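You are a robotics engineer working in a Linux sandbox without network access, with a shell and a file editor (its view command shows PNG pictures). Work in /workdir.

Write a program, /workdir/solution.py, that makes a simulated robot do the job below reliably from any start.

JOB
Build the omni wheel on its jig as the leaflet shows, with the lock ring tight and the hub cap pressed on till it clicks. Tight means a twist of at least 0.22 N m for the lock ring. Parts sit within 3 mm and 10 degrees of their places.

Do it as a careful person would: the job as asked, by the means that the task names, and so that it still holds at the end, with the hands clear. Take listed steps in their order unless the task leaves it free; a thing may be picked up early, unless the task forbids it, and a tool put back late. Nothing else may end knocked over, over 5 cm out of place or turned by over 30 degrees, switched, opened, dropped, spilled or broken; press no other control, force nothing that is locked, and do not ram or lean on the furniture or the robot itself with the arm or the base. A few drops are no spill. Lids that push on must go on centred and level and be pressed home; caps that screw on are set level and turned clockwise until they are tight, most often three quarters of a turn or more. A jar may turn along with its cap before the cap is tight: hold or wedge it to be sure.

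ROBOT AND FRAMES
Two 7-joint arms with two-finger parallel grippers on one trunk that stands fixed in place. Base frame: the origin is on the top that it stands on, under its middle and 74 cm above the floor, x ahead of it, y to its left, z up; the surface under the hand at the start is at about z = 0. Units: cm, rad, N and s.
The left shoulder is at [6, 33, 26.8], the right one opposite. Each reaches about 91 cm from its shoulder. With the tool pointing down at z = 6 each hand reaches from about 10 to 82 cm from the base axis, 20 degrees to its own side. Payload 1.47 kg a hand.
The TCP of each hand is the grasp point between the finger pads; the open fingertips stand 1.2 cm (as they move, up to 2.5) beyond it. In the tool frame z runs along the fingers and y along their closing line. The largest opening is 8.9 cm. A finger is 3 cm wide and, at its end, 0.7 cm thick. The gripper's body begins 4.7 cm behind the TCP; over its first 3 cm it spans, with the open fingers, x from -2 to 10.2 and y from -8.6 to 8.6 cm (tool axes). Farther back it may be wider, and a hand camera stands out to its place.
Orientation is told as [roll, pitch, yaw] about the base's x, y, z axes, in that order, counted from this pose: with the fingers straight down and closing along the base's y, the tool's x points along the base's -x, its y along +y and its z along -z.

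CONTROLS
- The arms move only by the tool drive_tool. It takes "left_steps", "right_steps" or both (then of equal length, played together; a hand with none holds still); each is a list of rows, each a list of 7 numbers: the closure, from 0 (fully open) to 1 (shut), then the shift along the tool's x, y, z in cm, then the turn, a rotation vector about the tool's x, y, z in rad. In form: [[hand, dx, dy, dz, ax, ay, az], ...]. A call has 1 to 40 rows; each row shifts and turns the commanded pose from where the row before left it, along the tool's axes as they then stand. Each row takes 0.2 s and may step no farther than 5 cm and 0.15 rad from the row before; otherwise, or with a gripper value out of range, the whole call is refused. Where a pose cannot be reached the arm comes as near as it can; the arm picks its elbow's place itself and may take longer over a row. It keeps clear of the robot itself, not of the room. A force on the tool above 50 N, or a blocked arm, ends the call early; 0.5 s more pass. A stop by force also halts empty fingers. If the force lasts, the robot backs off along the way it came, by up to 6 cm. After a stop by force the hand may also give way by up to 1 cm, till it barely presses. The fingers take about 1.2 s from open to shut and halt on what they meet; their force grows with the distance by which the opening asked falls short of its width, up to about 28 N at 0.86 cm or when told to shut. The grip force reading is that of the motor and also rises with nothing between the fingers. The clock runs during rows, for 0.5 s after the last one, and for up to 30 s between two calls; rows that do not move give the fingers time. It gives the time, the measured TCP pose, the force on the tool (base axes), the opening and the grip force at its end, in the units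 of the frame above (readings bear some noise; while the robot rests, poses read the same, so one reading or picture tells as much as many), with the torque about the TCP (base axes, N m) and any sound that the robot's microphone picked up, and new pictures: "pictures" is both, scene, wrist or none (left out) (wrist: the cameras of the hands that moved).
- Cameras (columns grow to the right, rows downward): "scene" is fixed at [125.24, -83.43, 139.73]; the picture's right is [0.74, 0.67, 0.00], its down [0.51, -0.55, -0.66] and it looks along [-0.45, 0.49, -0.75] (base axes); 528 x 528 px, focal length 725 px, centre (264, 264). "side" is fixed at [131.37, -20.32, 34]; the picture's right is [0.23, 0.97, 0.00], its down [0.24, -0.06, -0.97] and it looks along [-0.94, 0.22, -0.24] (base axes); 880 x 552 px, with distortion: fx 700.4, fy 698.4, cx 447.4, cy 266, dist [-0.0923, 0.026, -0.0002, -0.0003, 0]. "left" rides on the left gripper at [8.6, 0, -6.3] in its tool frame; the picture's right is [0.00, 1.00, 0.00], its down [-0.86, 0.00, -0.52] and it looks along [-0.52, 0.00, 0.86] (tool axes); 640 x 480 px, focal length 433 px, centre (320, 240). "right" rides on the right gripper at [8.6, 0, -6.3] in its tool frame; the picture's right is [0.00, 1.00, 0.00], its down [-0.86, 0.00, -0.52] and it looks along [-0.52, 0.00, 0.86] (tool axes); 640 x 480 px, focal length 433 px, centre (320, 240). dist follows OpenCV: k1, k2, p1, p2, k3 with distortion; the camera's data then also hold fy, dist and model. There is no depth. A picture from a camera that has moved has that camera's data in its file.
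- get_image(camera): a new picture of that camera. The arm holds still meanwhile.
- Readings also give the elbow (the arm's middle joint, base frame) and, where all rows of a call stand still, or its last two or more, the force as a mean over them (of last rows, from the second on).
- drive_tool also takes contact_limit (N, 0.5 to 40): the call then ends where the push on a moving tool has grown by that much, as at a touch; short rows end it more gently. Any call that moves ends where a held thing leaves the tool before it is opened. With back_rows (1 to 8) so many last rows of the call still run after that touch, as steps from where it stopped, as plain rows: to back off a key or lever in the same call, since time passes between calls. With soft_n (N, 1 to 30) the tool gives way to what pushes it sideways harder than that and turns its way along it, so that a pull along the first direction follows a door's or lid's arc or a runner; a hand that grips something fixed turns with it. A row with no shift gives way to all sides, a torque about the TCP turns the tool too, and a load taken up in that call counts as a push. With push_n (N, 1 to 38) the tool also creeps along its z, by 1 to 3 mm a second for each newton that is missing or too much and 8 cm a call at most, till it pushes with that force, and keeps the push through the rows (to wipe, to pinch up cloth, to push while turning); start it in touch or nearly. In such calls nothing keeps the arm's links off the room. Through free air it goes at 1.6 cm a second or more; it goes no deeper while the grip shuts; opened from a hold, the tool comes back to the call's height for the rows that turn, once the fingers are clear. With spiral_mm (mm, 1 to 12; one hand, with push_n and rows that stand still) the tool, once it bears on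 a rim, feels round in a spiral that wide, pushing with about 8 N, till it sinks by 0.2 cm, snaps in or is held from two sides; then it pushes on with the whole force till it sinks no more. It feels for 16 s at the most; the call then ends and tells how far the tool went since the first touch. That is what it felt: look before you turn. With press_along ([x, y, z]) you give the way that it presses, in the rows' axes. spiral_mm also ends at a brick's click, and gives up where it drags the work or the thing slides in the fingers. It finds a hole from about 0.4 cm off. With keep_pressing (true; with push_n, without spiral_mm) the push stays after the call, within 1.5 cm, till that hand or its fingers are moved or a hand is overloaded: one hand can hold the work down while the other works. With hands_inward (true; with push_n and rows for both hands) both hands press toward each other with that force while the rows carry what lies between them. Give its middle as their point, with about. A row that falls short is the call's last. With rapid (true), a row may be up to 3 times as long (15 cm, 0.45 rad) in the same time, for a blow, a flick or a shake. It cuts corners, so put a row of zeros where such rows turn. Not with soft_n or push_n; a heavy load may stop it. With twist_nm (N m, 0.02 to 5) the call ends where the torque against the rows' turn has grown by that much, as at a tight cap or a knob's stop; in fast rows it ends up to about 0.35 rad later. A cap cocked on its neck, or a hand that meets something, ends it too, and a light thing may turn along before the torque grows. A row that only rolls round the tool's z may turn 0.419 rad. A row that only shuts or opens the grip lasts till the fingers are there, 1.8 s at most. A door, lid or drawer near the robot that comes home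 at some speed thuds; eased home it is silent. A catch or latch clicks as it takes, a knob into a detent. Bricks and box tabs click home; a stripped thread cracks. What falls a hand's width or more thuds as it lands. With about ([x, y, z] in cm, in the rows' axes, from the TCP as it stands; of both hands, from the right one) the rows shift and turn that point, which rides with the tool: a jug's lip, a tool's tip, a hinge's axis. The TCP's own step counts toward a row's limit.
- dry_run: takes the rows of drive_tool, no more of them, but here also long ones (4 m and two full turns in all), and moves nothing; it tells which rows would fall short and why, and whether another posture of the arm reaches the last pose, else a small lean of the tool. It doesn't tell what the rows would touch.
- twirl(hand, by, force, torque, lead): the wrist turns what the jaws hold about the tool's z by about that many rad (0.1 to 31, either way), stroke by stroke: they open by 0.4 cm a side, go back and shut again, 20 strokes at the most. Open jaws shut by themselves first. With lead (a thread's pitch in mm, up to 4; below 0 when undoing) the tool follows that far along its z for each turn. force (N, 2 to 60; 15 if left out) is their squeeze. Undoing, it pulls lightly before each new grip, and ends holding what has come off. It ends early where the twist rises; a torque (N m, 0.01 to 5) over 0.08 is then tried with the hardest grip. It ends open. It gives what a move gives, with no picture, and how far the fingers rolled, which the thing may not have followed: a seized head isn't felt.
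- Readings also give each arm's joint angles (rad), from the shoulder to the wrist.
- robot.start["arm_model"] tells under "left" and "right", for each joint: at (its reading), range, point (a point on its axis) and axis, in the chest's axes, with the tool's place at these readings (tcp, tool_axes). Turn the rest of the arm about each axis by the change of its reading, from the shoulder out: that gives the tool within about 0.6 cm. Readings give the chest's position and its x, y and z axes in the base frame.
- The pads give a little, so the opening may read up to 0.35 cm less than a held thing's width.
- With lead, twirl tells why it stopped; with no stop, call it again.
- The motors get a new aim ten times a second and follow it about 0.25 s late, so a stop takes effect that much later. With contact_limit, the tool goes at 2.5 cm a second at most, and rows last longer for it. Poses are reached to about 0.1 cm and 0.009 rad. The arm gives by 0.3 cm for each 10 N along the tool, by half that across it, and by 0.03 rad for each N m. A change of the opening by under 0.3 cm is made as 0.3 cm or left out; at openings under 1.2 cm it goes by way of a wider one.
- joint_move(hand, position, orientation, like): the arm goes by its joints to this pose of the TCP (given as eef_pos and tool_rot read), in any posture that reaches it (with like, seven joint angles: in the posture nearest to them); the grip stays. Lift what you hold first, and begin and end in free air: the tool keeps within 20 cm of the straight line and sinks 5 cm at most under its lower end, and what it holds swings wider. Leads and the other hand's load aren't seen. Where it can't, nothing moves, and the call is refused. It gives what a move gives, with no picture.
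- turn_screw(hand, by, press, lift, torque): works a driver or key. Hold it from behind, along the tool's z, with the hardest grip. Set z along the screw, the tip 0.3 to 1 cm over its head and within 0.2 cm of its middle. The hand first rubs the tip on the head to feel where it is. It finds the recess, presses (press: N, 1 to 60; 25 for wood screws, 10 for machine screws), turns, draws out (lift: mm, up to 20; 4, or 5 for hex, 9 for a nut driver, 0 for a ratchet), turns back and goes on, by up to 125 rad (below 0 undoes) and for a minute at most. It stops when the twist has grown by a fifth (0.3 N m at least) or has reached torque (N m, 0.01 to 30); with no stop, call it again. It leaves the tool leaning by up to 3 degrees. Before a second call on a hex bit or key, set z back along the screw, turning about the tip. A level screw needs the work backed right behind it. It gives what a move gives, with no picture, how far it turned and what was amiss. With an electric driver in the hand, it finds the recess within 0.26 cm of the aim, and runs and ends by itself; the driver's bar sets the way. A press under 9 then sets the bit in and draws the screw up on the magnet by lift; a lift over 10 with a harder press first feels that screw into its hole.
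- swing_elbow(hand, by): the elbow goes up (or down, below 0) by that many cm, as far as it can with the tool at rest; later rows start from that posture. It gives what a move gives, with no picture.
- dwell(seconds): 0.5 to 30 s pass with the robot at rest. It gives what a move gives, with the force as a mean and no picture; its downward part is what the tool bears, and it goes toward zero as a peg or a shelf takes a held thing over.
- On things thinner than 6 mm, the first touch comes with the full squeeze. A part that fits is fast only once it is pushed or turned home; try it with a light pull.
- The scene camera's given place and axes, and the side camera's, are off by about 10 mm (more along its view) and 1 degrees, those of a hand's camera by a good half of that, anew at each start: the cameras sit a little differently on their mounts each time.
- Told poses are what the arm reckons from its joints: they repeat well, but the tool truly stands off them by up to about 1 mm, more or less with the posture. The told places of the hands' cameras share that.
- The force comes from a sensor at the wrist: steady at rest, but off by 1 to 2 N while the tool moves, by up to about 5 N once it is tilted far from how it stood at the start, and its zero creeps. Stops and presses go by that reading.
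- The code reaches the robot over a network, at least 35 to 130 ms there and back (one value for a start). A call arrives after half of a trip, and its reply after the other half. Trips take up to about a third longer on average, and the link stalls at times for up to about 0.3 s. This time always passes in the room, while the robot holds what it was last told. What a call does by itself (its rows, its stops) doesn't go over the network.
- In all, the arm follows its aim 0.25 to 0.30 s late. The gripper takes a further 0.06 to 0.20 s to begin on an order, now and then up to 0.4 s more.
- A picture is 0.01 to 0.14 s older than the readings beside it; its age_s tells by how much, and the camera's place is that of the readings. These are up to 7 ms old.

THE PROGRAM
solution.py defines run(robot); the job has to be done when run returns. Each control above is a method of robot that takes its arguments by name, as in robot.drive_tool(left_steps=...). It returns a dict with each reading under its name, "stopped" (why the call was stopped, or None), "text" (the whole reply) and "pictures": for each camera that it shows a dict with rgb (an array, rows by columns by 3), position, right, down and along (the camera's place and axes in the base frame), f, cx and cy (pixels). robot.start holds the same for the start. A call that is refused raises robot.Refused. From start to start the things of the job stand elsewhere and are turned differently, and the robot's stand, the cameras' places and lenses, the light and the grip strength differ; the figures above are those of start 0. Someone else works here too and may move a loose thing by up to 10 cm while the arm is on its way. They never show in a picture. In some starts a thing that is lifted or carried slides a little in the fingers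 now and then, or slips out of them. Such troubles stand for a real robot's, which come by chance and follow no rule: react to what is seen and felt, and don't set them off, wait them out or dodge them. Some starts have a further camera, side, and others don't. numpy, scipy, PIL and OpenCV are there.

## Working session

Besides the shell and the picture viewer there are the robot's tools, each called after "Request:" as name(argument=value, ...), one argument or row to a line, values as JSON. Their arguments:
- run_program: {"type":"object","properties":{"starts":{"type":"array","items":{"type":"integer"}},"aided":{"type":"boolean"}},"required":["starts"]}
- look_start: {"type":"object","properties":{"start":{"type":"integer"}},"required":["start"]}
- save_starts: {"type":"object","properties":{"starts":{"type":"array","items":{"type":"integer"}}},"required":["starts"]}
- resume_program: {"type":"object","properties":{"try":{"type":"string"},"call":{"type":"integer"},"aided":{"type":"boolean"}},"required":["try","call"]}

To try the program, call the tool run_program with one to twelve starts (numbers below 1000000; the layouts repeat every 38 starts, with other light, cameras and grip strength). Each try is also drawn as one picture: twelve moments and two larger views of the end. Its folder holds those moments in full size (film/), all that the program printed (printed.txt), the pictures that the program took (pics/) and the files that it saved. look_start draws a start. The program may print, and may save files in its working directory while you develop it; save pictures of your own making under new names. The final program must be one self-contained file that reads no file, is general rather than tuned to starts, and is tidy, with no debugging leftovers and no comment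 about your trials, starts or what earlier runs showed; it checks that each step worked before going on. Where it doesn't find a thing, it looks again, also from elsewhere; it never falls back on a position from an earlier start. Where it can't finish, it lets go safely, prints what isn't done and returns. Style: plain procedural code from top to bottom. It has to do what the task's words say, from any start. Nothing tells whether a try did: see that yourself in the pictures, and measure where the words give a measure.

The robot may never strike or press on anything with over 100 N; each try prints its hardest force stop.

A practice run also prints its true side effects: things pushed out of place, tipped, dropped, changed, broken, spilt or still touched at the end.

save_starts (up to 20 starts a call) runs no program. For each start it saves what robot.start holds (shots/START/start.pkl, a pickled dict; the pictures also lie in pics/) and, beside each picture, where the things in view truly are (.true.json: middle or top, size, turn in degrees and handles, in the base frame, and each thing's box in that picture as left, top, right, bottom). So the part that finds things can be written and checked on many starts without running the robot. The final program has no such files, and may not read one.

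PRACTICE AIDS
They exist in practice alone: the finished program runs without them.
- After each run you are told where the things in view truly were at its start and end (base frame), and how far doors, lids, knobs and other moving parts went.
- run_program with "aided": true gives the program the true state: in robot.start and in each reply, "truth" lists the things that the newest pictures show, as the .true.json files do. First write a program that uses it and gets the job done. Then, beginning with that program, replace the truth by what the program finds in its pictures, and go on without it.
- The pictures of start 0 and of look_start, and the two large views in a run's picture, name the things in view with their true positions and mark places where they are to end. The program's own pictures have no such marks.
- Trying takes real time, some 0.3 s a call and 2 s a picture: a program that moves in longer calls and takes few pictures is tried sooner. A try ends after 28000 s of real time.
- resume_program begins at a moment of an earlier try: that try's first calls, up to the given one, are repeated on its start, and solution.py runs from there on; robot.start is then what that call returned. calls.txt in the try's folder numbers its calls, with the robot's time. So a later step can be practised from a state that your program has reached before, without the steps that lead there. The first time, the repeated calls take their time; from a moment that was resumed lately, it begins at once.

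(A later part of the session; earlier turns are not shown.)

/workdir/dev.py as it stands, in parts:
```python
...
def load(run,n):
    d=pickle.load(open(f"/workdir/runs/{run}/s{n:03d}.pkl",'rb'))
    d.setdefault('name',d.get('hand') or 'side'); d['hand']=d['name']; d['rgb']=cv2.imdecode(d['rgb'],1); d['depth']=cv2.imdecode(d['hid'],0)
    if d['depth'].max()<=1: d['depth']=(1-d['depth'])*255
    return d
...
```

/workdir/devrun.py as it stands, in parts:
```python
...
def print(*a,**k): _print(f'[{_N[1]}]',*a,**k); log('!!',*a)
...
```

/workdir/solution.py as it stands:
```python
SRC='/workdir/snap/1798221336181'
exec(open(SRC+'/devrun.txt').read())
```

```bash
cd /workdir; grep -n "out_from_under\|outward" src/*.py; cat x_res.py; grep -n "^\[5[0-9] \|^\[6[0-9] " runs/064_start2123/log.txt | grep -c .; python3 - <<'EOF'
import pickle
for n in (12,13,14): print(n,pickle.load(open(f'/workdir/runs/064_start2123/s{n:03d}.pkl','rb'))['call'])
EOF
```

```text
src/c_vision.py:56:    """Points on the part's visible edges (in its own frame) and the outward normals there (in the picture).
src/d_arms.py:28:ROOM = {}  # name: faces of a convex obstacle, as rows of outward normal and offset
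src/f_find.py:120:            outward = np.arctan2(place[1, 3] + 33 * SIDE[hand], place[0, 3] - 6)
src/f_find.py:121:            shot = view(hand, place[:3, 3] * [1, 1, 0], 38, outward + np.array([0.7, -0.7, 1.4, -1.4, 2.2, -2.2, 3.1]))
src/f_find.py:127:def out_from_under(point):
src/f_find.py:137:    outward = out_from_under(point)
src/f_find.py:140:        yaws = heading(tool(hand) @ DOWN) + roll(hand) - turns if outward is None else outward + np.pi - 0.4 * turns
src/f_find.py:152:    return upright and np.abs(pose[2, 3] - levels).min() < 0.35 and out_from_under(pose[:3, 3]) is None
src/f_find.py:229:    outward = np.arctan2(jig[1, 3] + 33 * SIDE[hand], jig[0, 3] - 6)
src/f_find.py:232:        yaw = outward + sense * turn
src/g_job.py:75:    middle, outward = middle_of(kind), out_from_under(pose[:3, 3])
src/g_job.py:82:    elif outward is not None:
src/g_job.py:84:        tips = shift(*apply(pose, middle), outward) @ shift(x=1.1, z=-0.3)
src/g_job.py:353:    outward = out_from_under(pose[:3, 3])
src/g_job.py:358:    elif outward is not None:
src/g_job.py:359:        glide(hand, shift(*apply(shift(yaw=outward), (9.5 - apart(pose, axis), 0, 0.3))) @ tool(hand), contact_limit=8)
def restore_from(run,n,robot):
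    d=pickle.load(open(f'/workdir/runs/{run}/s{n:03d}.pkl','rb')); st=d['state']
    for k in('SEEN','BUILT','ROOM','MOUNT'): globals()[k].clear(); globals()[k].update(st[k])
    NOW.update(st['NOW']); NOW['robot']=robot; NOW['reading']=robot.start
    for h in HANDS: NOW[h]['aim']=tool(h)

def survey(robot): restore_from(*RES,robot)
21
12 51
13 55
14 61
```

```bash
cd /workdir && ls && wc -l src/*.py && cat build.py && cat res.sh
```

```text
build.py
c0.npy
c1.npy
cal0.py
dev.py
devrun.py
dimfit.py
e40.py
e41.py
e42.py
e43.py
e44.py
e45.py
e46.py
e47.py
e48.py
e49.py
ed.py
fake.py
fallback_024.py
fallback_036.py
fallback_038.py
fallback_047.py
fallback_057.py
fallback_061.py
final.py
hub_037_start133.npy
hub_037_start148.npy
jigs.pkl
kin.py
lint.py
ov.py
pics
res.sh
runs
sheet.py
shots
snap
solution.py
src
src_038
src_047
src_057
start0
summ.py
t1.py
t10.py
t11.py
t12.py
t13.py
t14.py
t15.py
t16.py
t17.py
t18.py
t19.py
t2.py
t20.py
t21.py
t22.py
t23.py
t24.py
t25.py
t26.py
t27.py
t28.py
t29.py
t3.py
t30.py
t31.py
t32.py
t4.py
t40.py
t41.py
t42.py
t43.py
t44.py
t45.py
t5.py
t6.py
t7.py
t8.py
t9.py
tidy1.py
wrapl.py
x_drop.py
x_exp.py
x_h.py
x_res.py
x_seen.py
x_slip.py
x_slip2.py
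x_under.py
xlib.py
   87 src/a_head.py
   98 src/b_shapes.py
  389 src/c_vision.py
  233 src/d_arms.py
  187 src/e_moves.py
  276 src/f_find.py
  627 src/g_job.py
 1897 total
import glob,sys,re
s='\n\n\n'.join(open(f).read().strip('\n') for f in sorted(glob.glob('/workdir/src/*.py')))+'\n'
open('/workdir/final.py','w').write(s)
if 'final' in sys.argv: open('/workdir/solution.py','w').write(s)
else:
    import shutil,time
    d='/workdir/snap/%d'%(time.time()*1000); shutil.copytree('/workdir/src',d); shutil.copy('/workdir/devrun.py',d+'/devrun.txt')
    extra=open(sys.argv[1]).read() if len(sys.argv)>1 else ''
    open('/workdir/solution.py','w').write(f"SRC={d!r}\nexec(open(SRC+'/devrun.txt').read())\n"+extra)
print(len(s.splitlines()),'lines')
#!/bin/bash
# res.sh run shot stopkind [extra]
cd /workdir
(cat x_res.py; echo "RES=('$1',$2)
_mount3=mount
def mount(kind):
    if kind=='$3': raise Trouble('enough')
    return _mount3(kind)"; [ -n "$4" ] && cat $4) > x_exp.py; python3 build.py x_exp.py
python3 -c "import pickle; print('call',pickle.load(open('/workdir/runs/$1/s%03d.pkl'%$2,'rb'))['call'])"
```

```bash
cd /workdir && cat src/a_head.py src/b_*.py
```

```text
"""Builds the omni wheel on its jig: hub, grooved plate, six rollers, cover plate, lock ring, hub cap.

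Lengths are in cm and angles in rad. A pose is a 4 x 4 matrix in the base frame.
"""
import contextlib

import cv2
import numpy as np
from scipy.sparse.csgraph import dijkstra
from scipy.spatial.distance import cdist
from scipy.spatial.transform import Rotation

HANDS = ("left", "right")
SIXTH = np.pi / 3
DICE = np.random.default_rng(0)


class Trouble(Exception):
    """A step did not work out."""


class Blocked(Trouble):
    """An arm could not go where it was meant to."""


# ---------------------------------------------------------------- poses

def spin(axis, angle):
    """Rotation matrices about x, y or z (axis 0, 1, 2) for one angle or an array of them."""
    angle = np.asarray(angle, float)
    i, j = (axis + 1) % 3, (axis + 2) % 3
    m = np.zeros(angle.shape + (3, 3))
    m[..., axis, axis] = 1
    m[..., i, i] = m[..., j, j] = np.cos(angle)
    m[..., j, i] = np.sin(angle)
    m[..., i, j] = -np.sin(angle)
    return m


def frame(position=(0, 0, 0), rotation=np.eye(3)):
    pose = np.eye(4)
    pose[:3, :3], pose[:3, 3] = rotation, position
    return pose


def shift(x=0.0, y=0.0, z=0.0, yaw=0.0):
    return frame((x, y, z), spin(2, yaw))


def nudge(six):
    return frame(six[:3], Rotation.from_rotvec(six[3:6]).as_matrix())


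def between(a, b):
    """Shift and rotation vector that lead from pose a to pose b, in the axes of a."""
    step = np.linalg.inv(a) @ b
    return np.r_[step[:3, 3], Rotation.from_matrix(step[:3, :3]).as_rotvec()]


def apply(pose, points):
    return np.asarray(points, float) @ pose[:3, :3].T + pose[:3, 3]


def heading(pose):
    return np.arctan2(pose[1, 0], pose[0, 0])


def wrap(angle, period=2 * np.pi):
    return (angle + period / 2) % period - period / 2


def apart(a, b):
    return np.linalg.norm(a[:2, 3] - b[:2, 3])


def lift(pose, height):
    """A shift along the axis of a thing that stands about upright, else straight up."""
    return shift(*height * (pose if pose[2, 2] > 0.95 else np.eye(4))[:3, 2])


def leaning(angle):
    return frame(rotation=spin(1, angle))


DOWN = frame(rotation=np.diag([-1.0, 1.0, -1.0]))


# ---------------------------------------------------------------- shapes: lists of convex pieces, from the top down

def turned(profile, sides=48, x=0.0, y=0.0):
    """Corner points of a round or hexagonal body; the profile lists (distance to the flats, height)."""
    a = (np.arange(sides) + 0.5) * 2 * np.pi / sides
    k = 1 / np.cos(np.pi / sides)
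    return np.vstack([np.c_[x + k * r * np.cos(a), y + k * r * np.sin(a), np.full(sides, z)] for r, z in profile])


def slab(corners, low, high):
    return np.array([(x, y, z) for z in (low, high) for x, y in corners], float)


def oblong(half_x, half_y, low, high):
    return slab([(-half_x, -half_y), (half_x, -half_y), (half_x, half_y), (-half_x, half_y)], low, high)


def spoked(height):
    """A plate with a hexagonal hole and six spokes; a roller's bay lies along x."""
    rim = [(6.34 * np.sin(a), 6.34 * np.cos(a)) for a in np.linspace(-0.232, 0.232, 5)]
    sector = [slab(rim + [(0.42, 4.38), (-0.42, 4.38)], 0, height),
              slab([(-0.42, 2.3), (0.42, 2.3), (0.42, 4.5), (-0.42, 4.5)], 0, height),
              slab([(1.46, -0.843), (2.4, -1.386), (2.4, 1.386), (1.46, 0.843)], 0, height)]
    return [piece @ spin(2, k * SIXTH) for k in range(6) for piece in sector]


JIG_SEAT, JIG_POST = 2.5, 3.8
JIG_HALF = (8.49, 4.47)
SCREWS = [(x, y) for x in (-7.44, 7.44) for y in (-3.42, 3.42)]
FLANGE, PLATE_THICK, COVER_THICK, COVER_HIGH, HUB_HIGH = 1.2, 0.9, 0.4, 1.4, 5.6
RING_HIGH, CAP_HIGH = 1.12, 1.5
ROLLER_R, ROLLER_ORBIT, BOARD_TOP = 1.35, 5.2, 1.0
BARREL = [(1.355 - 0.109 * z * z, z) for z in np.linspace(-1.58, 1.58, 9)]

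SHAPES = {
    "jig": [*(turned([(0.425, 1.03)], 24, x, y) for x, y in SCREWS),
            turned([(2.04, 2.36)]), oblong(*JIG_HALF, 0, 0.82)],
    "hub": [turned([(0.575, HUB_HIGH)]), turned([(0.7, 4.89), (0.7, 5.35), (0.575, HUB_HIGH)]),
            turned([(1.095, 3.44), (1.095, 4.66), (0.96, 4.89)]),
            turned([(1.41, 3.09), (1.15, 3.44)], 6), turned([(1.41, FLANGE), (1.41, 3.09)], 6),
            turned([(2.19, FLANGE)]), turned([(2.19, 0), (2.19, FLANGE)]), turned([(2.19, 0)])],
    "grooved plate": spoked(PLATE_THICK),
    "cover plate": spoked(COVER_THICK) + [turned([(2.17, 0), (2.17, COVER_HIGH)])],
    "roller": [turned(BARREL, 32) @ spin(1, np.pi / 2)],
    "lock ring": [turned([(2.26, 0), (2.26, RING_HIGH)])],
    "hub cap": [turned([(1.36, 0), (1.36, 1.12), (1.3, 1.24), (0.75, 1.4), (0.3, CAP_HIGH)])],
    "board": [oblong(8.0, 7.8, 0, BOARD_TOP)],
}
COLOUR = {"jig": "black", "hub": "metal", "grooved plate": "black", "cover plate": "red", "roller": "green",
          "lock ring": "blue", "hub cap": "yellow", "board": "wood"}
PERIOD = {"jig": np.pi, "hub": SIXTH, "grooved plate": SIXTH, "cover plate": SIXTH, "roller": np.pi,
          "lock ring": 0.0, "hub cap": 0.0, "board": np.pi / 2}
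SURE = {"jig": 0.55, "hub": 0.4, "grooved plate": 0.45, "cover plate": 0.5, "roller": 0.55, "lock ring": 0.55,
        "hub cap": 0.55}  # the share of a part's outline that has to show for it to count as seen

LEAFLET_FACE = frame((0, -9.5, 0.2), spin(0, 1.082))
LEAFLET = np.array([(x, y, z) for x in (-21, 21) for y, z in ((-9.65, 0), (4.6, 26.7), (9.65, 0))])
LEAFLET_PRINT = {"black": [(-17.7, 23.2), (-13, 22.2), (5, 23.6), (-8, 3.1), (-14, 4.7), (13.7, 6.6), (6, 3.1)],
                 "red": [(-15, 14.7), (-10, 6.4), (9.9, 7.3), (9.9, 2.3)],
                 "green": [(15.2, 22.3), (15.4, 24.5), (-10.4, 4.9), (-13, 6.1), (7.1, 4.8), (12.6, 4.8)],
                 "blue": [(-6.1, 14.3), (-4, 14.3), (-1, 17.6)],
                 "yellow": [(5, 14.3), (9, 17.6), (9.9, 4.8), (-10.2, 8.3)],
                 "blank": [(15, 14), (18, 11), (13, 11), (13, 17), (0, 4), (-3, 7.5), (2.5, 6), (-18, 8), (-17, 2),
                           (17.5, 5), (10, 28.5), (17, 28.5), (-8.7, 15.5), (1, 14.5), (-9, 24), (-18, 19.5),
                           (9.5, 23.5)]}


def corners_of(kind):
    return np.vstack(SHAPES[kind])


def middle_of(kind):
    return (corners_of(kind).min(0) + corners_of(kind).max(0)) / 2


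def radius_of(kind):
    return np.linalg.norm(corners_of(kind)[:, :2], axis=1).max()


def lowest(kind, pose):
    return apply(pose, corners_of(kind))[:, 2].min()


def turned_over(kind, pose):
    return pose @ shift(*middle_of(kind)) @ leaning(np.pi) @ shift(*-middle_of(kind))


def tip_reach(width):
    """How far the fingertips stand beyond the TCP at this opening."""
    return 1.2 + np.sqrt(5.5 ** 2 - (width / 2 - 0.89) ** 2) - 4.2


def finger_shapes(width):
    tip = tip_reach(width)
    side = [(-0.03, 0.03), (0.75, 0.03), (1.2, -2.0), (3.2, -6.0), (-0.03, -6.0)]
    return [np.array([(x, s * (width / 2 + y), tip + z) for x in (-1.53, 1.53) for y, z in side]) for s in (-1, 1)]
```

```bash
cd /workdir && cat src/d_*.py src/e_*.py
```

```text
# ---------------------------------------------------------------- the arms and what they must keep clear of

SIDE = {"left": -1.0, "right": 1.0}  # the left arm is the mirror image of the right one
OTHER = {"left": "right", "right": "left"}
SHOULDER = np.array([6.0, -33.0, 26.8])
UPPER, FORE, WRIST = np.array([5.25, 0, 29.3]), np.array([-7.75, 0, 34.25]), np.array([-7.6, 0, 24.68])
LIMITS = np.array([(-3.05, -2.02, -3.05, -0.05, -3.05, -1.65, -3.05), (3.05, 2.05, 3.05, 3.15, 3.05, 3.1, 3.05)]).T
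FLIP = np.diag([-1.0, -1.0, 1.0])
OPEN = 8.88
FLIGHT = HUB_HIGH + 0.7  # on their way, the arms and their loads stay above this height
EYE = frame((8.6, 0, -6.3), spin(1, -0.543) @ spin(2, np.pi / 2))

# (link, from, to, radius); links 0-3 count from the shoulder, 4-5 from the elbow, 6 from the wrist, 7 from the TCP
LINKS = [(0, (0, 0, -23), (0, 0, -4), 5.2), (0, (-7, 0, -23), (-7, 0, -23), 3.2),
         (0, (0, 0, 0), (0, 0, 0), 5.8), (1, (0, 4, 0), (0, 4, 0), 5.2),
         (2, (0, 8, 0), (0, 7, 13), 5.2), (2, (0, 2, 14), (0, 0, 19), 5.0),
         (3, (1, 0, 23), (5.25, 0, 29.3), 5.0), (3, (5.25, 3, 29.3), (5.25, -4, 29.3), 5.0),
         (4, (0, -7, 0), (-7.75, -6, 10), 4.8), (4, (-7.75, -2, 11), (-7.75, 0, 17), 4.6),
         (5, (-7.75, 0, 20), (-7.75, -6.5, 25), 4.2), (5, (-7.75, -7, 26), (-7.75, -6.5, 34.25), 4.2),
         (5, (-7.75, 0, 34.25), (-7.75, 0, 34.25), 4.4),
         (6, (0, 3, 0), (-4, 1, 0), 4.4), (6, (-7.6, 0, -1), (-7.6, 0, 9), 4.3),
         (7, (0, 0, -12), (0, 0, -12), 4.4), (7, (0, -2.5, -8.3), (0, 2.5, -8.3), 3.6),
         (7, (-4.6, 0, -12), (-4.6, 0, -12), 2.9), (7, (5.5, 0, -11.5), (9.4, 0, -7.5), 2.2)]
MAST = [((0, 0, 1), (0, 0, 5), 5.0), ((-9, 0, 11), (5, 0, 10), 3.5), ((-1, 0, 10), (-16.5, 0, 70), 2.8),
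        ((-16.5, 0, 73), (-9, 0, 80), 6.5)]

NOW = {}  # the robot, its last reading, and for each hand its closure and what it holds
ROOM = {}  # name: faces of a convex obstacle, as rows of outward normal and offset


def beads(start, end, radius):
    """A row of balls (x, y, z, radius) that stands in for a capsule."""
    number = int(np.ceil(np.linalg.norm(np.subtract(end, start)) / radius)) + 1
    return np.c_[np.linspace(start, end, number), np.full(number, radius)]


ARM_BALLS = np.vstack([beads(*link[1:]) for link in LINKS])
ARM_LINK = np.concatenate([np.full(len(beads(*link[1:])), link[0]) for link in LINKS])
MAST_BALLS = np.vstack([beads(*part) for part in MAST])
ANY_FINGERS = np.vstack([beads((0, -6, -5), (0, 6, -5), 2.6), beads((0, -3.2, -0.3), (0, 3.2, -0.3), 2.6)])


def mirror(hand):
    return np.diag([1.0, SIDE[hand], 1.0])


def chain(q):
    """Axes and origins of the right arm's links for rows of joint angles; the last of them is the tool."""
    axes = [np.broadcast_to(np.eye(3), (len(q), 3, 3))]
    for joint in range(7):
        axes.append(axes[-1] @ spin(1 if joint % 2 else 2, q[:, joint]))
    axes[7] = axes[7] @ FLIP
    shoulder = np.broadcast_to(SHOULDER, (len(q), 3))
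    elbow = shoulder + axes[3] @ UPPER
    wrist = elbow + axes[4] @ FORE
    return np.stack(axes, 1), np.stack([shoulder] * 4 + [elbow] * 2 + [wrist, wrist + axes[6] @ WRIST], 1)


def tool_at(hand, q):
    axes, origins = chain(np.array([q]))
    return frame(mirror(hand) @ origins[0, 7], mirror(hand) @ axes[0, 7] @ mirror(hand))


def arm_balls(hand, q, extra=np.zeros((0, 4))):
    """The arm's balls for rows of joint angles; extra balls ride with the tool."""
    axes, origins = chain(np.atleast_2d(q))
    balls = np.vstack([ARM_BALLS, extra * [1, SIDE[hand], 1, 1]])
    link = np.r_[ARM_LINK, np.full(len(extra), 7)]
    centres = (np.einsum("nbij,bj->nbi", axes[:, link], balls[:, :3]) + origins[:, link]) @ mirror(hand)
    return centres, balls[:, 3], link


def solve(hand, pose, rolls):
    """Joint angles that reach the pose, nan where none do; rolls are turns of the last joint off its plainest angle."""
    r7 = mirror(hand) @ pose[:3, :3] @ mirror(hand) @ FLIP
    reach = mirror(hand) @ pose[:3, 3] - SHOULDER
    seen = reach @ r7
    q7 = np.tile(wrap(rolls - np.arctan2(-seen[1], -seen[0])), 4)
    swing, lean = np.repeat([1, 1, -1, -1], len(rolls)), np.repeat([1, -1, 1, -1], len(rolls))
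    r6 = r7 @ spin(2, -q7)
    line = reach - r6 @ WRIST
    far = np.linalg.norm(line, axis=1)
    line /= far[:, None]
    with np.errstate(invalid="ignore", divide="ignore"):
        bend = np.arccos((far ** 2 - UPPER @ UPPER - FORE @ FORE) / (2 * np.linalg.norm(UPPER) * np.linalg.norm(FORE)))
        q4 = bend + np.arctan2(UPPER[0], UPPER[2]) - np.arctan2(FORE[0], FORE[2])
        flat = UPPER + spin(1, q4) @ FORE
        slant = np.arctan2(flat[:, 0], flat[:, 2])
        skew = (line * r6[:, :, 1]).sum(1)
        across = (r6[:, :, 1] - skew[:, None] * line) / np.sqrt(1 - skew ** 2)[:, None]
        part = -skew / np.sqrt(1 - skew ** 2) / np.tan(q4 - slant)
        below = part[:, None] * across + (swing * np.sqrt(1 - part ** 2))[:, None] * np.cross(line, across)
    r3 = np.stack([below, np.cross(line, below), line], 2) @ spin(1, -slant)
    q2 = lean * np.arccos(np.clip(r3[:, 2, 2], -1, 1))
    q1 = np.arctan2(lean * r3[:, 1, 2], lean * r3[:, 0, 2])
    q3 = np.arctan2(lean * r3[:, 2, 1], -lean * r3[:, 2, 0])
    rest = np.swapaxes(r3 @ spin(1, q4), 1, 2) @ r6
    q5, q6 = np.arctan2(-rest[:, 0, 1], rest[:, 1, 1]), np.arctan2(-rest[:, 2, 0], rest[:, 2, 2])
    return np.c_[q1, q2, q3, q4, q5, q6, q7]


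def prism(pose, points, grow=0.0):
    """Faces of the upright prism round these points of a thing."""
    points = apply(pose, points)
    normals = np.vstack([spin(2, heading(pose) + np.arange(12) * np.pi / 6)[:, :, 0], (0, 0, 1)])
    return np.c_[normals, (points @ normals.T).max(0) + grow * (1 - normals[:, 2])]


def gap_to(faces, centres, radii):
    return ((centres @ faces[:, :3].T - faces[:, 3]).max(-1) - radii).min(-1)


def gap_between(centres, radii, balls):
    far = cdist(centres.reshape(-1, 3), balls[:, :3]) - balls[:, 3]
    return (far.min(1).reshape(centres.shape[:2]) - radii).min(1)


def joints(hand):
    return np.array(NOW["reading"][hand + "_joint angles"], float)


def standing(hand, q=None, first=0, last=7):
    """The balls of these links of an arm at rest, with its fingers at any opening."""
    centres, radii, link = arm_balls(hand, joints(hand) if q is None else q, ANY_FINGERS)
    return np.c_[centres[0], radii][(link >= first) & (link <= last)]


def hand_balls(width, load=None):
    """Balls for the fingers at this opening and for a load, given as (kind, pose in the tool's frame)."""
    tip = tip_reach(width)
    balls = [(x, s * (width / 2 + r - 0.1), tip - back, r) for x in (-1.1, 0, 1.1) for s in (-1, 1)
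             for back, r in ((0.45, 0.45), (1.4, 0.55), (2.8, 0.8))]
    balls += [(0, s * (width / 2 + out), tip - back, r) for s in (-1, 1)
              for out, back, r in ((1.3, 4.6, 1.5), (2.4, 6.4, 1.8))]
    if load:
        corners = apply(load[1], corners_of(load[0]))
        ways = Rotation.random(20, random_state=0).apply((0, 0, 1))
        balls += [(*corner, 0.3) for corner in corners[np.unique((corners @ ways.T).argmax(0))]]
    return np.array(balls)


def leeway(hand, q, extra, ignore=(), floor=0.0, other_links=7):
    """By how much each row of joint angles clears the room and the robot, beyond the margins that are due."""
    centres, radii, link = arm_balls(hand, q, extra)
    moving = link >= 2
    body, size = centres[:, moving], radii[moving]
    gaps = [(body[..., 2] - size).min(1) - floor, gap_between(body, size, MAST_BALLS) - 0.8,
            gap_between(body, size, standing(OTHER[hand], last=other_links)) - (2.6 if other_links else 2.4)]
    gaps += [gap_to(faces, body, size) for name, faces in ROOM.items() if name not in ignore]
    for outer, inner in ((link >= 6, link <= 3), (link == 5, link <= 1)):
        far = np.linalg.norm(centres[:, outer, None] - centres[:, None, inner], axis=3)
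        gaps.append((far - radii[outer, None] - radii[inner]).min((1, 2)) - 0.5)
    return np.min(gaps, 0)


def posture(hand, poses, extra, ignore=(), floor=0.0):
    """The most comfortable way to reach all these poses: (cost, joint angles for each), or (inf, None)."""
    rolls = np.r_[np.arange(-8, 9) * 0.02, np.arange(0.2, 2 * np.pi - 0.19, 0.06)]
    q = [solve(hand, poses[0], rolls)]
    for pose in poses[1:]:
        same = solve(hand, pose, rolls)
        twin = same.reshape(2, 2, -1, 7)[:, ::-1].reshape(-1, 7)  # the upper arm may pass through the upright
        q.append(np.where((np.abs(twin - q[-1]).sum(1) < np.abs(same - q[-1]).sum(1))[:, None], twin, same))
    q = np.stack(q, 1)
    inside = np.minimum(q - LIMITS[:, 0], LIMITS[:, 1] - q).min((1, 2))
    q = q[(inside > 0.06) & (np.abs(np.diff(q, axis=1)).max((1, 2), initial=0) < 1.2) & (q[..., 3].min(1) > 0.52)]
    if len(q) == 0:
        return np.inf, None
    inside = np.minimum(q - LIMITS[:, 0], LIMITS[:, 1] - q).min((1, 2))
    cost = (np.abs(q[..., 2]).max(1) + 0.5 * np.abs(q[..., 4]).max(1) + 4 * np.maximum(0.35 - inside, 0)
            + 3 * np.maximum(0.8 - q[..., 3].min(1), 0) + 3 * np.maximum(0.4 - q[..., 5].min(1), 0)
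            + 0.06 * np.abs(q[:, 0] - joints(hand)).sum(1))
    ranks = np.argsort(cost)[:60]
    best = (np.inf, None)
    for some in (ranks[:4], ranks[4::2]):
        if len(some) == 0 or best[0] < cost[ranks[0]] + 0.3:
            break
        rows = q[some].reshape(-1, 7)
        gap = leeway(hand, rows, extra, ignore, floor, 0).reshape(len(some), -1).min(1)
        wide = leeway(hand, rows, extra[:0], set(ROOM) - {"leaflet", "wall"}, -9, 0).reshape(len(some), -1).min(1)
        total = np.where(gap > 0, cost[some] + 0.5 * np.maximum(3 - wide, 0), np.inf)
        if total.min() < best[0]:
            best = (total.min(), q[some[total.argmin()]])
    return best


def route(hand, goal, extra):
    """Joint angles that lead from where the arm is to the goal, as well clear of the room and the robot as may be."""
    start = joints(hand)
    ends = np.array([start, goal])
    at_ends = leeway(hand, ends, extra, floor=FLIGHT)
    if at_ends[1] < -0.7:
        raise Blocked(f"there is no room for the {hand} arm")
    weights = np.array([1, 1.2, 0.7, 0.8, 0.4, 0.4, 0.15])
    least = min(0.3, at_ends.min() - 0.15)

    def spare(q):
        needed = np.minimum((at_ends - 0.2 + 4 * cdist(q * weights, ends * weights)).min(1), margin)
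        return leeway(hand, q, extra, floor=FLIGHT) - needed

    def free(a, b):
        line = np.linspace(a, b, int(np.linalg.norm((b - a) * weights) / 0.025) + 2)
        return all(spare(some).min() >= 0 for some in (line[::6], line))

    for spread, margin, number in ((0.15, 2.0, 260), (0.35, 1.2, 260), (0.7, 1.2, 600), (0.7, least, 600)):
        if free(start, goal):
            return [goal]
        nodes = start + DICE.uniform(-0.3, 1.3, (number, 1)).clip(0, 1) * (goal - start)
        nodes += DICE.normal(0, spread, nodes.shape) * DICE.uniform(0.3, 1, (number, 1))
        raised = nodes[::3]
        raised[:, [1, 3]] = DICE.uniform((-0.7, 0.8), (0.7, 2.3), (len(raised), 2))
        raised[:, 5] = np.pi - raised[:, 1] - raised[:, 3]
        nodes = nodes.clip(LIMITS[:, 0] + 0.1, LIMITS[:, 1] - 0.1)
        nodes = np.vstack([ends, nodes[spare(nodes) > 0.5]])
        cost, checked = cdist(nodes * weights, nodes * weights) ** 2 + 0.2, set()
        for _ in range(200):
            total, before = dijkstra(cost, indices=1, return_predecessors=True)
            if not np.isfinite(total[0]):
                break
            path = [0]
            while path[-1] != 1:
                path.append(before[path[-1]])
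            legs = set(zip(path, path[1:]))
            barred = [(a, b) for a, b in legs - checked if not free(nodes[a], nodes[b])]
            checked |= legs
            for a, b in barred:
                cost[a, b] = cost[b, a] = 0
            if not barred:
                way = [0]
                while way[-1] != 1:
                    way.append(next(b for b in path[::-1] if free(nodes[way[-1]], nodes[b])))
                return list(nodes[way[1:]])
    raise Blocked(f"no free way for the {hand} arm")
# ---------------------------------------------------------------- moving and looking

def order(control, **arguments):
    """Calls one of the robot's controls and keeps its readings; gives the reason if it was stopped."""
    try:
        reply = getattr(NOW["robot"], control)(**arguments)
    except NOW["robot"].Refused as refusal:
        raise Blocked(f"{control} was refused: {refusal}")
    NOW["reading"] = {**NOW["reading"], **reply}
    NOW["heard"] += str(reply.get("heard", ""))
    if reply["stopped"] or control == "twirl" or "push_n" in arguments:
        for hand in HANDS:
            NOW[hand]["aim"] = tool(hand)
    if "left the tool" in str(reply["stopped"]) and any(NOW[hand]["load"] for hand in HANDS):
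        raise Trouble("it slipped out of the fingers")
    return reply["stopped"]


def tool(hand):
    reading = NOW["reading"]
    turn = Rotation.from_euler("xyz", reading[hand + "_tool_rot"]).as_matrix()
    return frame(reading[hand + "_eef_pos"], turn) @ DOWN


def opening(hand):
    return NOW["reading"][hand + "_grip_width"]


def roll(hand):
    """How far the tool is turned about its z from the middle of the last joint's range."""
    return SIDE[hand] * joints(hand)[6]


def rows_to(hand, start, goal, pace):
    move = between(start, goal)
    number = int(max(1, np.ceil(np.linalg.norm(move[:3]) / pace), np.ceil(np.linalg.norm(move[3:]) / 0.13)))
    steps = [Rotation.from_rotvec(-move[3:] * k / number).apply(move[:3] / number) for k in range(number)]
    return [[float(x) for x in (NOW[hand]["closure"], *step, *move[3:] / number)] for step in steps]


def drive(hand, rows, **options):
    for first in range(0, len(rows), 40):
        if order("drive_tool", **{hand + "_steps": rows[first:first + 40]}, **options):
            break
    return NOW["reading"]["stopped"]


def glide(hand, goal, pace=2.5, **options):
    """Moves the tool in a straight line to this pose; tells whether it met something on the way."""
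    for _ in range(2):
        start, NOW[hand]["aim"] = NOW[hand]["aim"], goal
        stopped = drive(hand, rows_to(hand, start, goal, pace), **options)
        if stopped and not options:
            raise Blocked(stopped)
        off = between(tool(hand), goal)
        if stopped or np.linalg.norm(off[:3]) < 0.25 and np.linalg.norm(off[3:]) < 0.025:
            return bool(stopped)
        NOW[hand]["aim"] = tool(hand)
    if np.linalg.norm(off[:3]) > 0.6:
        raise Blocked(f"the {hand} hand fell short")
    return False


def rise(hand, height):
    glide(hand, shift(z=height) @ NOW[hand]["aim"])


def set_jaws(hand, width):
    NOW[hand]["closure"] = float(np.clip(1 - width / OPEN, 0, 1))
    drive(hand, [[NOW[hand]["closure"]] + [0.0] * 6] * 2)


def hop(hand, q, stride):
    """Moves by the joints in legs no longer than the stride; a leg that the robot refuses is cut shorter."""
    start = joints(hand)
    for leg in np.linspace(start, q, int(np.abs(q - start)[:6].max() / stride) + 2 + 2 * (stride < 0.5))[1:]:
        pose = tool_at(hand, leg)
        angles = Rotation.from_matrix((pose @ DOWN)[:3, :3]).as_euler("xyz")
        try:
            order("joint_move", hand=hand, position=pose[:3, 3].tolist(), orientation=angles.tolist(),
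                  like=leg.tolist())
        except Blocked:
            if stride < 0.5:
                raise
            hop(hand, leg, 0.3)
        if NOW["reading"]["stopped"]:
            raise Blocked(NOW["reading"]["stopped"])
        NOW[hand]["aim"] = pose


def follow(hand, goal, width=0.0):
    for point in route(hand, goal, hand_balls(max(opening(hand), width), NOW[hand]["load"])):
        hop(hand, point, 0.9)


def folds(hand):
    """Postures with the arm drawn in and the tool pointing down."""
    q7 = 1.6 * np.sign(joints(hand)[6])
    return np.array([(q1, q2, 0, q4, 0, np.pi - q2 - q4, q7) for q1 in np.arange(-2.4, 2.41, 0.2)
                     for q2, q4 in ((-0.45, 1.1), (-0.45, 1.75), (-0.1, 2.0), (0.2, 1.8))])


def make_room(hand, postures):
    """Folds the other arm away unless it is well clear of these postures and the way there; gives the gap at them."""
    other = OTHER[hand]
    areas = [arm_balls(hand, q, hand_balls(OPEN))[:2] for q in (postures, np.linspace(joints(hand), postures[0], 8))]

    def gaps(q):
        return np.array([gap_between(*area, standing(other, q, first=2)).min() for area in areas])

    def room(q):
        there, on_the_way = gaps(q)
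        return min(there, 7) + min(there, on_the_way, 14)

    if gaps(joints(other)).min() < 6:
        options = folds(other)[leeway(other, folds(other), hand_balls(OPEN), floor=12) > 1]
        merit = np.array([room(q) + 0.1 * min(apart(tool_at(other, q), tool_at(hand, postures[-1])), 70)
                          - 1.5 * np.abs(q - joints(other))[:6].sum() for q in options])
        for q in options[np.argsort(-merit)[:6]]:
            if room(q) > room(joints(other)) + 1:
                with contextlib.suppress(Blocked):
                    follow(other, q)
                    break
    return gaps(joints(other))[0]


def travel(hand, postures, width=0.0):
    """Goes to the first of these postures, with the other arm out of the way of them all.

    Given a width, the jaws narrow to it before setting out or widen to it on arrival.
    """
    NOW["busy"] = hand
    if width and width < opening(hand) - 0.15:
        set_jaws(hand, width)
    if make_room(hand, postures) < 3.5:  # this arm may itself be what hems the other one in
        make_room(OTHER[hand], folds(OTHER[hand])[::4])
        make_room(hand, postures)
    follow(hand, postures[0], width)
    if width and abs(width - opening(hand)) > 0.15:
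        set_jaws(hand, width)


def shot_of(reading, name):
    """A picture with its camera's data; "depth" tells how far off the robot itself is at each pixel."""
    picture = reading["pictures"][name]
    axes = Rotation.from_matrix(np.c_[picture["right"], picture["down"], picture["along"]]).as_matrix()
    shot = {"rgb": picture["rgb"], "camera": frame(picture["position"], axes), "name": name,
            "focal": np.array([picture["f"], picture.get("fy", picture["f"])]), "dist": picture.get("dist", (0, 0)),
            "centre": np.array([picture["cx"], picture["cy"]]) - 0.5,
            "depth": np.full(picture["rgb"].shape[:2], 255, np.uint8)}
    eye = camera(shot)
    balls = [MAST_BALLS, *(standing(hand, last=5 if hand == name else 7) for hand in HANDS)]
    balls = np.vstack(balls + [(*(SHOULDER * [1, SIDE[hand], 0]), 7.0) for hand in HANDS])
    ring = turned([(1.0, 0.0)], 16)
    for ball in balls[np.argsort(-distance(shot, balls[:, :3]))]:
        sight = ball[:3] - eye[:3, 3]
        if sight @ eye[:3, 2] > max(ball[3], 0.45 * np.linalg.norm(sight)):
            facing = Rotation.align_vectors([sight], [(0, 0, 1)])[0]
            rim = project(shot, ball[:3] + facing.apply(ring * ball[3] * 1.1), eye)
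            paint(shot["depth"], rim, int(distance(shot, ball[:3])) - 1)
    for hand in HANDS:
        for finger in finger_shapes(opening(hand)):
            corners = apply(tool(hand), finger)
            if ((corners - eye[:3, 3]) @ eye[:3, 2]).min() > 1:
                paint(shot["depth"], project(shot, corners, eye), 0)
    return shot


def look(name):
    if name in HANDS:
        order("dwell", seconds=0.5)
    order("get_image", camera=name)
    return shot_of(NOW["reading"], name)


def view(hand, point, far, yaws):
    """Points the hand's camera at a point, with the first of these turns of the tool that the arm can reach."""
    back = shift(*-apply(EYE, (0, 0, far)))
    for tilt in (0.0, 0.3, -0.3, 0.6, -0.6):
        for yaw in yaws:
            pose = shift(*point, yaw) @ DOWN @ leaning(tilt) @ back
            _, postures = posture(hand, [pose], hand_balls(OPEN) + (0, 0, 0, 1), floor=FLIGHT)
            if postures is not None:
                with contextlib.suppress(Blocked):
                    travel(hand, postures, OPEN)
                    return look(hand)
    return None
```

```bash
cd /workdir && cat src/f_*.py
```

```text
# ---------------------------------------------------------------- finding things

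SEEN = {kind: [] for kind in SHAPES}  # (score, pose) of the loose things; the score is over 1 if seen from close by
BUILT = {}  # name: (kind, pose) of the jig and of the parts on it
COMPASS = np.arange(12) * np.pi / 6
ABOUT = np.array([0, 0.3, -0.3, 0.6, -0.6])
ASKEW = 3.0  # the height noted for a part whose attitude is not known


def pieces(kind, pose, swell=1.0):
    return [apply(pose, piece * swell) for piece in SHAPES[kind]]


def screens_for(kind):
    """What may be mistaken for a loose part of this kind."""
    alike = {"hub": ("jig",), "grooved plate": ("jig",), "roller": ("roller",)}.get(kind, ())
    return [NOW["leaflet"]] + [piece for part in BUILT.values() if part[0] in alike for piece in pieces(*part, 1.1)]


def hiding(name=None):
    """What may hide a part: the leaflet and the wheel, save for the part of this name."""
    return [NOW["leaflet"]] + [piece for other, part in BUILT.items() if other != name for piece in pieces(*part, 1.03)]


def note(shot):
    """Brings what is known of the loose things up to date with a picture."""
    close = shot["name"] in HANDS
    eye = camera(shot)
    middle, reach = (shift(*(eye[:2, 3] + 20 * eye[:2, 2])), 20 + eye[2, 3]) if close else (shift(35, 0), 70)

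    def in_view(pose):
        corners = apply(pose, oblong(2, 2, 0, 2))
        return apart(pose, middle) < reach - 3 and visible(shot, corners[None], [NOW["leaflet"]]).all()

    def off_the_feet(pose):
        return all(gap_to(ROOM[hand], pose[None, :3, 3], 0) > 1.2 for hand in HANDS)

    for kind in SHAPES:
        if kind not in BUILT:
            level = shift(z=BOARD_TOP + ROLLER_R) if kind == "roller" else np.eye(4)
            found = spot(shot, kind, level @ middle, reach, screens_for(kind))
            new = [(score + close, pose) for score, pose in found if score > 0.45 and off_the_feet(pose)]
            if close:
                unseen = [old for old in SEEN[kind] if not in_view(old[1])]
                SEEN[kind] = new + [old for old in unseen if all(apart(old[1], pose) > 3 for _, pose in new)]
            else:
                SEEN[kind] += [one for one in new if all(apart(one[1], pose) > 4 for _, pose in SEEN[kind])]


def furnish(wanted=None, place=None, sure=1.65):
    """Enters what stands on the table as obstacles, except for the wanted part at its place."""
    for name in [name for name in ROOM if name[0] in ("loose", "built")]:
        del ROOM[name]
    for kind, sightings in SEEN.items():
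        for i, (score, pose) in enumerate(sightings):
            if score > sure and not (kind == wanted and (kind != "roller" or apart(pose, place) < 2.2)):
                ROOM["loose", kind, i] = prism(pose, corners_of(kind), -0.5 if kind == "roller" else 0.0)
    for name, (kind, pose) in BUILT.items():
        for top in {piece[:, 2].max() for piece in SHAPES[kind]} - {0.0}:
            layer = np.vstack([piece for piece in SHAPES[kind] if piece[:, 2].max() == top])
            ROOM["built", name, top] = np.vstack([(0, 0, -1, -lowest(kind, pose)), prism(pose, layer, 0.2)])


def obstacles(group):
    return [name for name in ROOM if name[0] == group]


def fence(leaflet, margin):
    """Enters the leaflet and the wall behind it as obstacles."""
    NOW["leaflet"] = apply(leaflet, LEAFLET * (1.02 + 0.02 * margin))
    face = leaflet @ LEAFLET_FACE
    slope = np.r_[face[:3, 2], face[:3, 2] @ face[:3, 3]]
    ROOM["leaflet"] = np.vstack([prism(leaflet, LEAFLET), slope]) + [0, 0, 0, margin]
    back, arms = leaflet[:3, 1], NOW["arms at start"]
    wall = max(back @ leaflet[:3, 3] + 13.5 - margin, (arms[:, :3] @ back + arms[:, 3]).max() + 0.5)
    ROOM["wall"] = -np.array([np.r_[back, wall]])


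def fixed_views():
    return [look(name) for name in NOW["robot"].start["pictures"] if name not in HANDS]


def turning_views():
    """Pictures all round from both hands, each raised and turned on the spot."""
    for hand in HANDS:
        with contextlib.suppress(Trouble):
            rise(hand, max(1.0, 36 - tool(hand)[2, 3]))
            for angle in np.copysign(1, roll(hand)) * np.array([2.5, 1.5, 0.5, -0.5, -1.5, -2.5]):
                glide(hand, tool(hand) @ shift(yaw=angle - roll(hand)))
                yield look(hand)
    yield from fixed_views()


def find_leaflet(shots):
    """Fences the leaflet off if one of these pictures shows it; a picture from a hand counts for more."""
    found = [(shot["name"] in HANDS, score, pose) for shot in shots
             for score, pose in [spot_leaflet(shot)] if score > 0.42]
    if found:
        close, _, pose = max(found, key=lambda item: 0.2 * item[0] + item[1])
        fence(pose, 1.5 if close else 4.0)
        return close, pose


def wider_views(kind, middle):
    """Looks further and further for what was not found: from the fixed cameras, on the jig, all over the table."""
    yield
    for shot in fixed_views():
        note(shot)
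    yield
    if BUILT:
        SEEN[kind].append((1.6, shift(*BUILT["jig"][1][:2, 3], ASKEW)))
        yield
    spots = [shift(x, y) for x in (8, 30, 52, 76) for y in (-66, -44, -22, 0, 22, 44, 66)]
    for place in [middle] + sorted(spots, key=lambda place: apart(place, middle)):
        if min(gap_to(ROOM[name], place[None, :3, 3], 0) for name in ("wall", "leaflet")) > 0:
            hand = "left" if place[1, 3] > 0 else "right"
            furnish()
            outward = np.arctan2(place[1, 3] + 33 * SIDE[hand], place[0, 3] - 6)
            shot = view(hand, place[:3, 3] * [1, 1, 0], 38, outward + np.array([0.7, -0.7, 1.4, -1.4, 2.2, -2.2, 3.1]))
            for shot in [shot] + fixed_views()[:1] if shot else []:
                note(shot)
            yield


def out_from_under(point):
    """The direction that leads out from under the wheel's rim; None for a point that isn't under it."""
    way = np.subtract(point, BUILT["jig"][1][:3, 3])
    if "grooved plate" in BUILT and way[2] < JIG_SEAT + FLANGE and 3 < np.hypot(*way[:2]) < 9:
        return np.arctan2(way[1], way[0])


def views_round(point, far):
    """Pictures of a point from three sides, by whichever hand gets there."""
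    furnish()
    outward = out_from_under(point)
    for hand in sorted(NOW["ready"], key=lambda hand: hand != NOW["busy"]):
        turns = np.copysign(1, roll(hand)) * np.array([2.0, 0.0, -2.0])
        yaws = heading(tool(hand) @ DOWN) + roll(hand) - turns if outward is None else outward + np.pi - 0.4 * turns
        shots = [view(hand, point, far, yaw + ABOUT) for yaw in yaws + DICE.uniform(-0.3, 0.3)]
        shots = [shot for shot in shots if shot]
        if len(shots) >= 2:
            return shots
    raise Trouble("no hand gets a look at it")


def resting(kind, pose):
    """Whether the part stands upright and free on the table, or a roller lies level on the table or its board."""
    levels = ROLLER_R + np.array([0, BOARD_TOP]) if kind == "roller" else np.zeros(1)
    upright = pose[2, 2] > np.cos(0.025 if "plate" in kind else 0.28 if kind == "hub cap" else 0.08)
    return upright and np.abs(pose[2, 3] - levels).min() < 0.35 and out_from_under(pose[:3, 3]) is None


def remember(kind, pose):
    """Notes a place at which the part is to be looked for first."""
    if resting(kind, pose):
        pose = shift(*pose[:2, 3], pose[2, 3] * (kind == "roller"), heading(pose))
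    SEEN[kind].append((4.0, pose))


def forget(kind, pose):
    SEEN[kind] = [(score, other) for score, other in SEEN[kind] if kind == "roller" and apart(other, pose) > 2.2]


def doubt(kind, place):
    """Marks what was seen at this place as perhaps lying askew, by raising it off the table."""
    SEEN[kind] = [(score, shift(*pose[:2, 3], ASKEW) if apart(pose, place) < 2.2 and resting(kind, pose) else pose)
                  for score, pose in SEEN[kind]]


def examine(kind, guess):
    """The pose, in any attitude, of a part that has fallen near the guess."""
    known = [("roller", pose) for score, pose in SEEN["roller"] if score > 1.65 and resting("roller", pose)]
    alike = screens_for(kind) + [piece for part in known if kind == "roller" for piece in pieces(*part, 1.2)]
    if kind == "hub":  # it shows well against the jig's black base
        alike.pop()
    first = point = np.r_[guess[:2, 3], 2.0]
    for _ in range(6):
        shots = views_round(point, 38 if point is first else 24)
        for shot in shots:
            note(shot)
        pose, share = search(shots, kind, point, alike, hiding()[1:])
        if pose is None:
            break
        pose = shift(z=max(0.0, -lowest(kind, pose))) @ pose
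        middle = apply(pose, middle_of(kind))
        if point is first or np.linalg.norm(middle - point) > 5:
            point = middle
        elif share < {"hub": 0.5, "grooved plate": 0.45}.get(kind, 0.62):
            alike, point = alike + pieces(kind, pose, 1.3), first
        elif kind == "roller":
            return shift(*middle, heading(pose)) @ leaning(-np.arcsin(pose[2, 0]))
        elif kind == "hub cap" and not bore_shows(shots, pose):
            return fit(shots, kind, turned_over(kind, pose), freedom(kind, 0.5, 0.5, 0.1), hiding())[0]
        else:  # the ring and the grooved plate look alike from both sides
            upward = {"lock ring": guess[:3, 2] + [0, 0, 0.5], "grooved plate": (0, 0, 1)}.get(kind, pose[:3, 2])
            return pose if pose[:3, 2] @ upward > 0 else turned_over(kind, pose)
    SEEN[kind].append((1.0, guess))
    raise Trouble("it is not to be seen there")


def places(kind):
    """Places where a thing may be, the likeliest first; a place counts for less each time that it is tried."""
    tried = []
    middle = next((pose for _, pose in SEEN[kind]), BUILT["jig"][1] if BUILT else shift(35, 0))
    for _ in wider_views(kind, middle):
        for _ in range(12):
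            merit = [score - min(3.0, 0.5 * sum(apart(pose, old) < 3 for old in tried)) for score, pose in SEEN[kind]]
            if max(merit, default=0) < 0.45:
                break
            tried.append(SEEN[kind].pop(int(np.argmax(merit)))[1])
            yield tried[-1]


def locate(shot, kind, guess):
    """The exact pose of a loose part near the guess, or None."""
    found = [(score, pose) for score, pose in spot(shot, kind, guess, 13, screens_for(kind)) if score > 0.35]
    screens, slack = hiding(), freedom(kind, 1.0, 1.0 * (kind == "roller"), 0.0, 0.2)
    for _, pose in sorted(found, key=lambda item: 0.02 * apart(item[1], guess) - item[0])[:2]:
        pose = snap(shot, kind, pose, 1.0, 0.08 if "plate" in kind else PERIOD[kind] / 2, screens)
        pose, share = fit_round([shot], kind, pose, slack, screens, NARROW)
        if share > SURE[kind]:
            return pose


def calibrate(hand, jig):
    """Measures the jig from four sides, and with it how the hand's camera sits on its mount."""
    outward = np.arctan2(jig[1, 3] + 33 * SIDE[hand], jig[0, 3] - 6)
    shots, sense = [], -np.copysign(1, roll(hand))
    for turn, ahead, aside, far in ((0.8, 3, 5, 21), (2.3, -2, -5, 25), (-2.3, 3, -5, 20), (-0.8, -2, 5, 23)):
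        yaw = outward + sense * turn
        shot = view(hand, apply(shift(*jig[:2, 3], 0, yaw), (ahead, aside, 0)), far, yaw + ABOUT)
        if shot:
            shots.append(shot)
    sightings = [pose[:3, 3] for shot in shots for _, pose in spot(shot, "jig", jig, 5)[:1]]
    if len(sightings) >= 3:
        middle = shift(*np.mean(sightings, 0), heading(jig))  # the camera's offset cancels out round the jig
        pose, share = fit(shots, "jig", middle, [1, 1, 0.02, 0.004, 0.004, 0.1], spans=VAST, mount=True)
        if share > SURE["jig"]:
            for shot in shots:
                note(shot)
            NOW["ready"].append(hand)
            return shift(*pose[:3, 3], heading(pose))
    MOUNT[hand] = np.zeros(6)


def survey(robot):
    """Finds the leaflet and the jig, and makes the hands' cameras exact."""
    NOW.update(robot=robot, reading=robot.start, heard="", busy=None, ready=[])
    for hand in HANDS:
        NOW[hand] = {"closure": 0.0, "load": None, "aim": tool(hand), "setbacks": 0}
        ROOM[hand] = prism(shift(6, -33 * SIDE[hand]), turned([(6.6, 1.3)]))
    NOW["arms at start"] = np.vstack([standing(hand) for hand in HANDS])
    shots = [shot_of(robot.start, name) for name in robot.start["pictures"]]
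    leaflet = find_leaflet(shots) or next(filter(None, (find_leaflet([shot]) for shot in turning_views())), None)
    if not leaflet:
        raise Trouble("the leaflet is nowhere to be seen")
    for shot in sorted(shots, key=lambda shot: shot["name"] != "scene"):
        note(shot)
    for guess in places("jig"):
        hands = sorted(HANDS, key=lambda hand: abs(apart(guess, shift(6, -33 * SIDE[hand])) - 45))
        yaws = sorted(COMPASS, key=lambda yaw: abs(wrap(yaw - heading(tool(hands[0]) @ DOWN))))
        shot = view(hands[0], guess[:3, 3], 32, yaws)
        found = spot(shot, "jig", guess, 12, [NOW["leaflet"]]) if shot else []
        jig = calibrate(hands[0], found[0][1]) if found and found[0][0] > 0.6 else None
        if jig is not None:
            break
    else:
        raise Trouble("the jig is nowhere to be seen")
    BUILT["jig"], SEEN["jig"], NOW["origin"] = ("jig", jig), [], jig
    furnish()
    face = leaflet[1] @ LEAFLET_FACE
    shot = view(hands[0], apply(face, (0, 3, 12)), 28, heading(face) + np.pi / 2 + ABOUT)
    find_leaflet([shot] if shot else [])
    calibrate(hands[1], jig)
```

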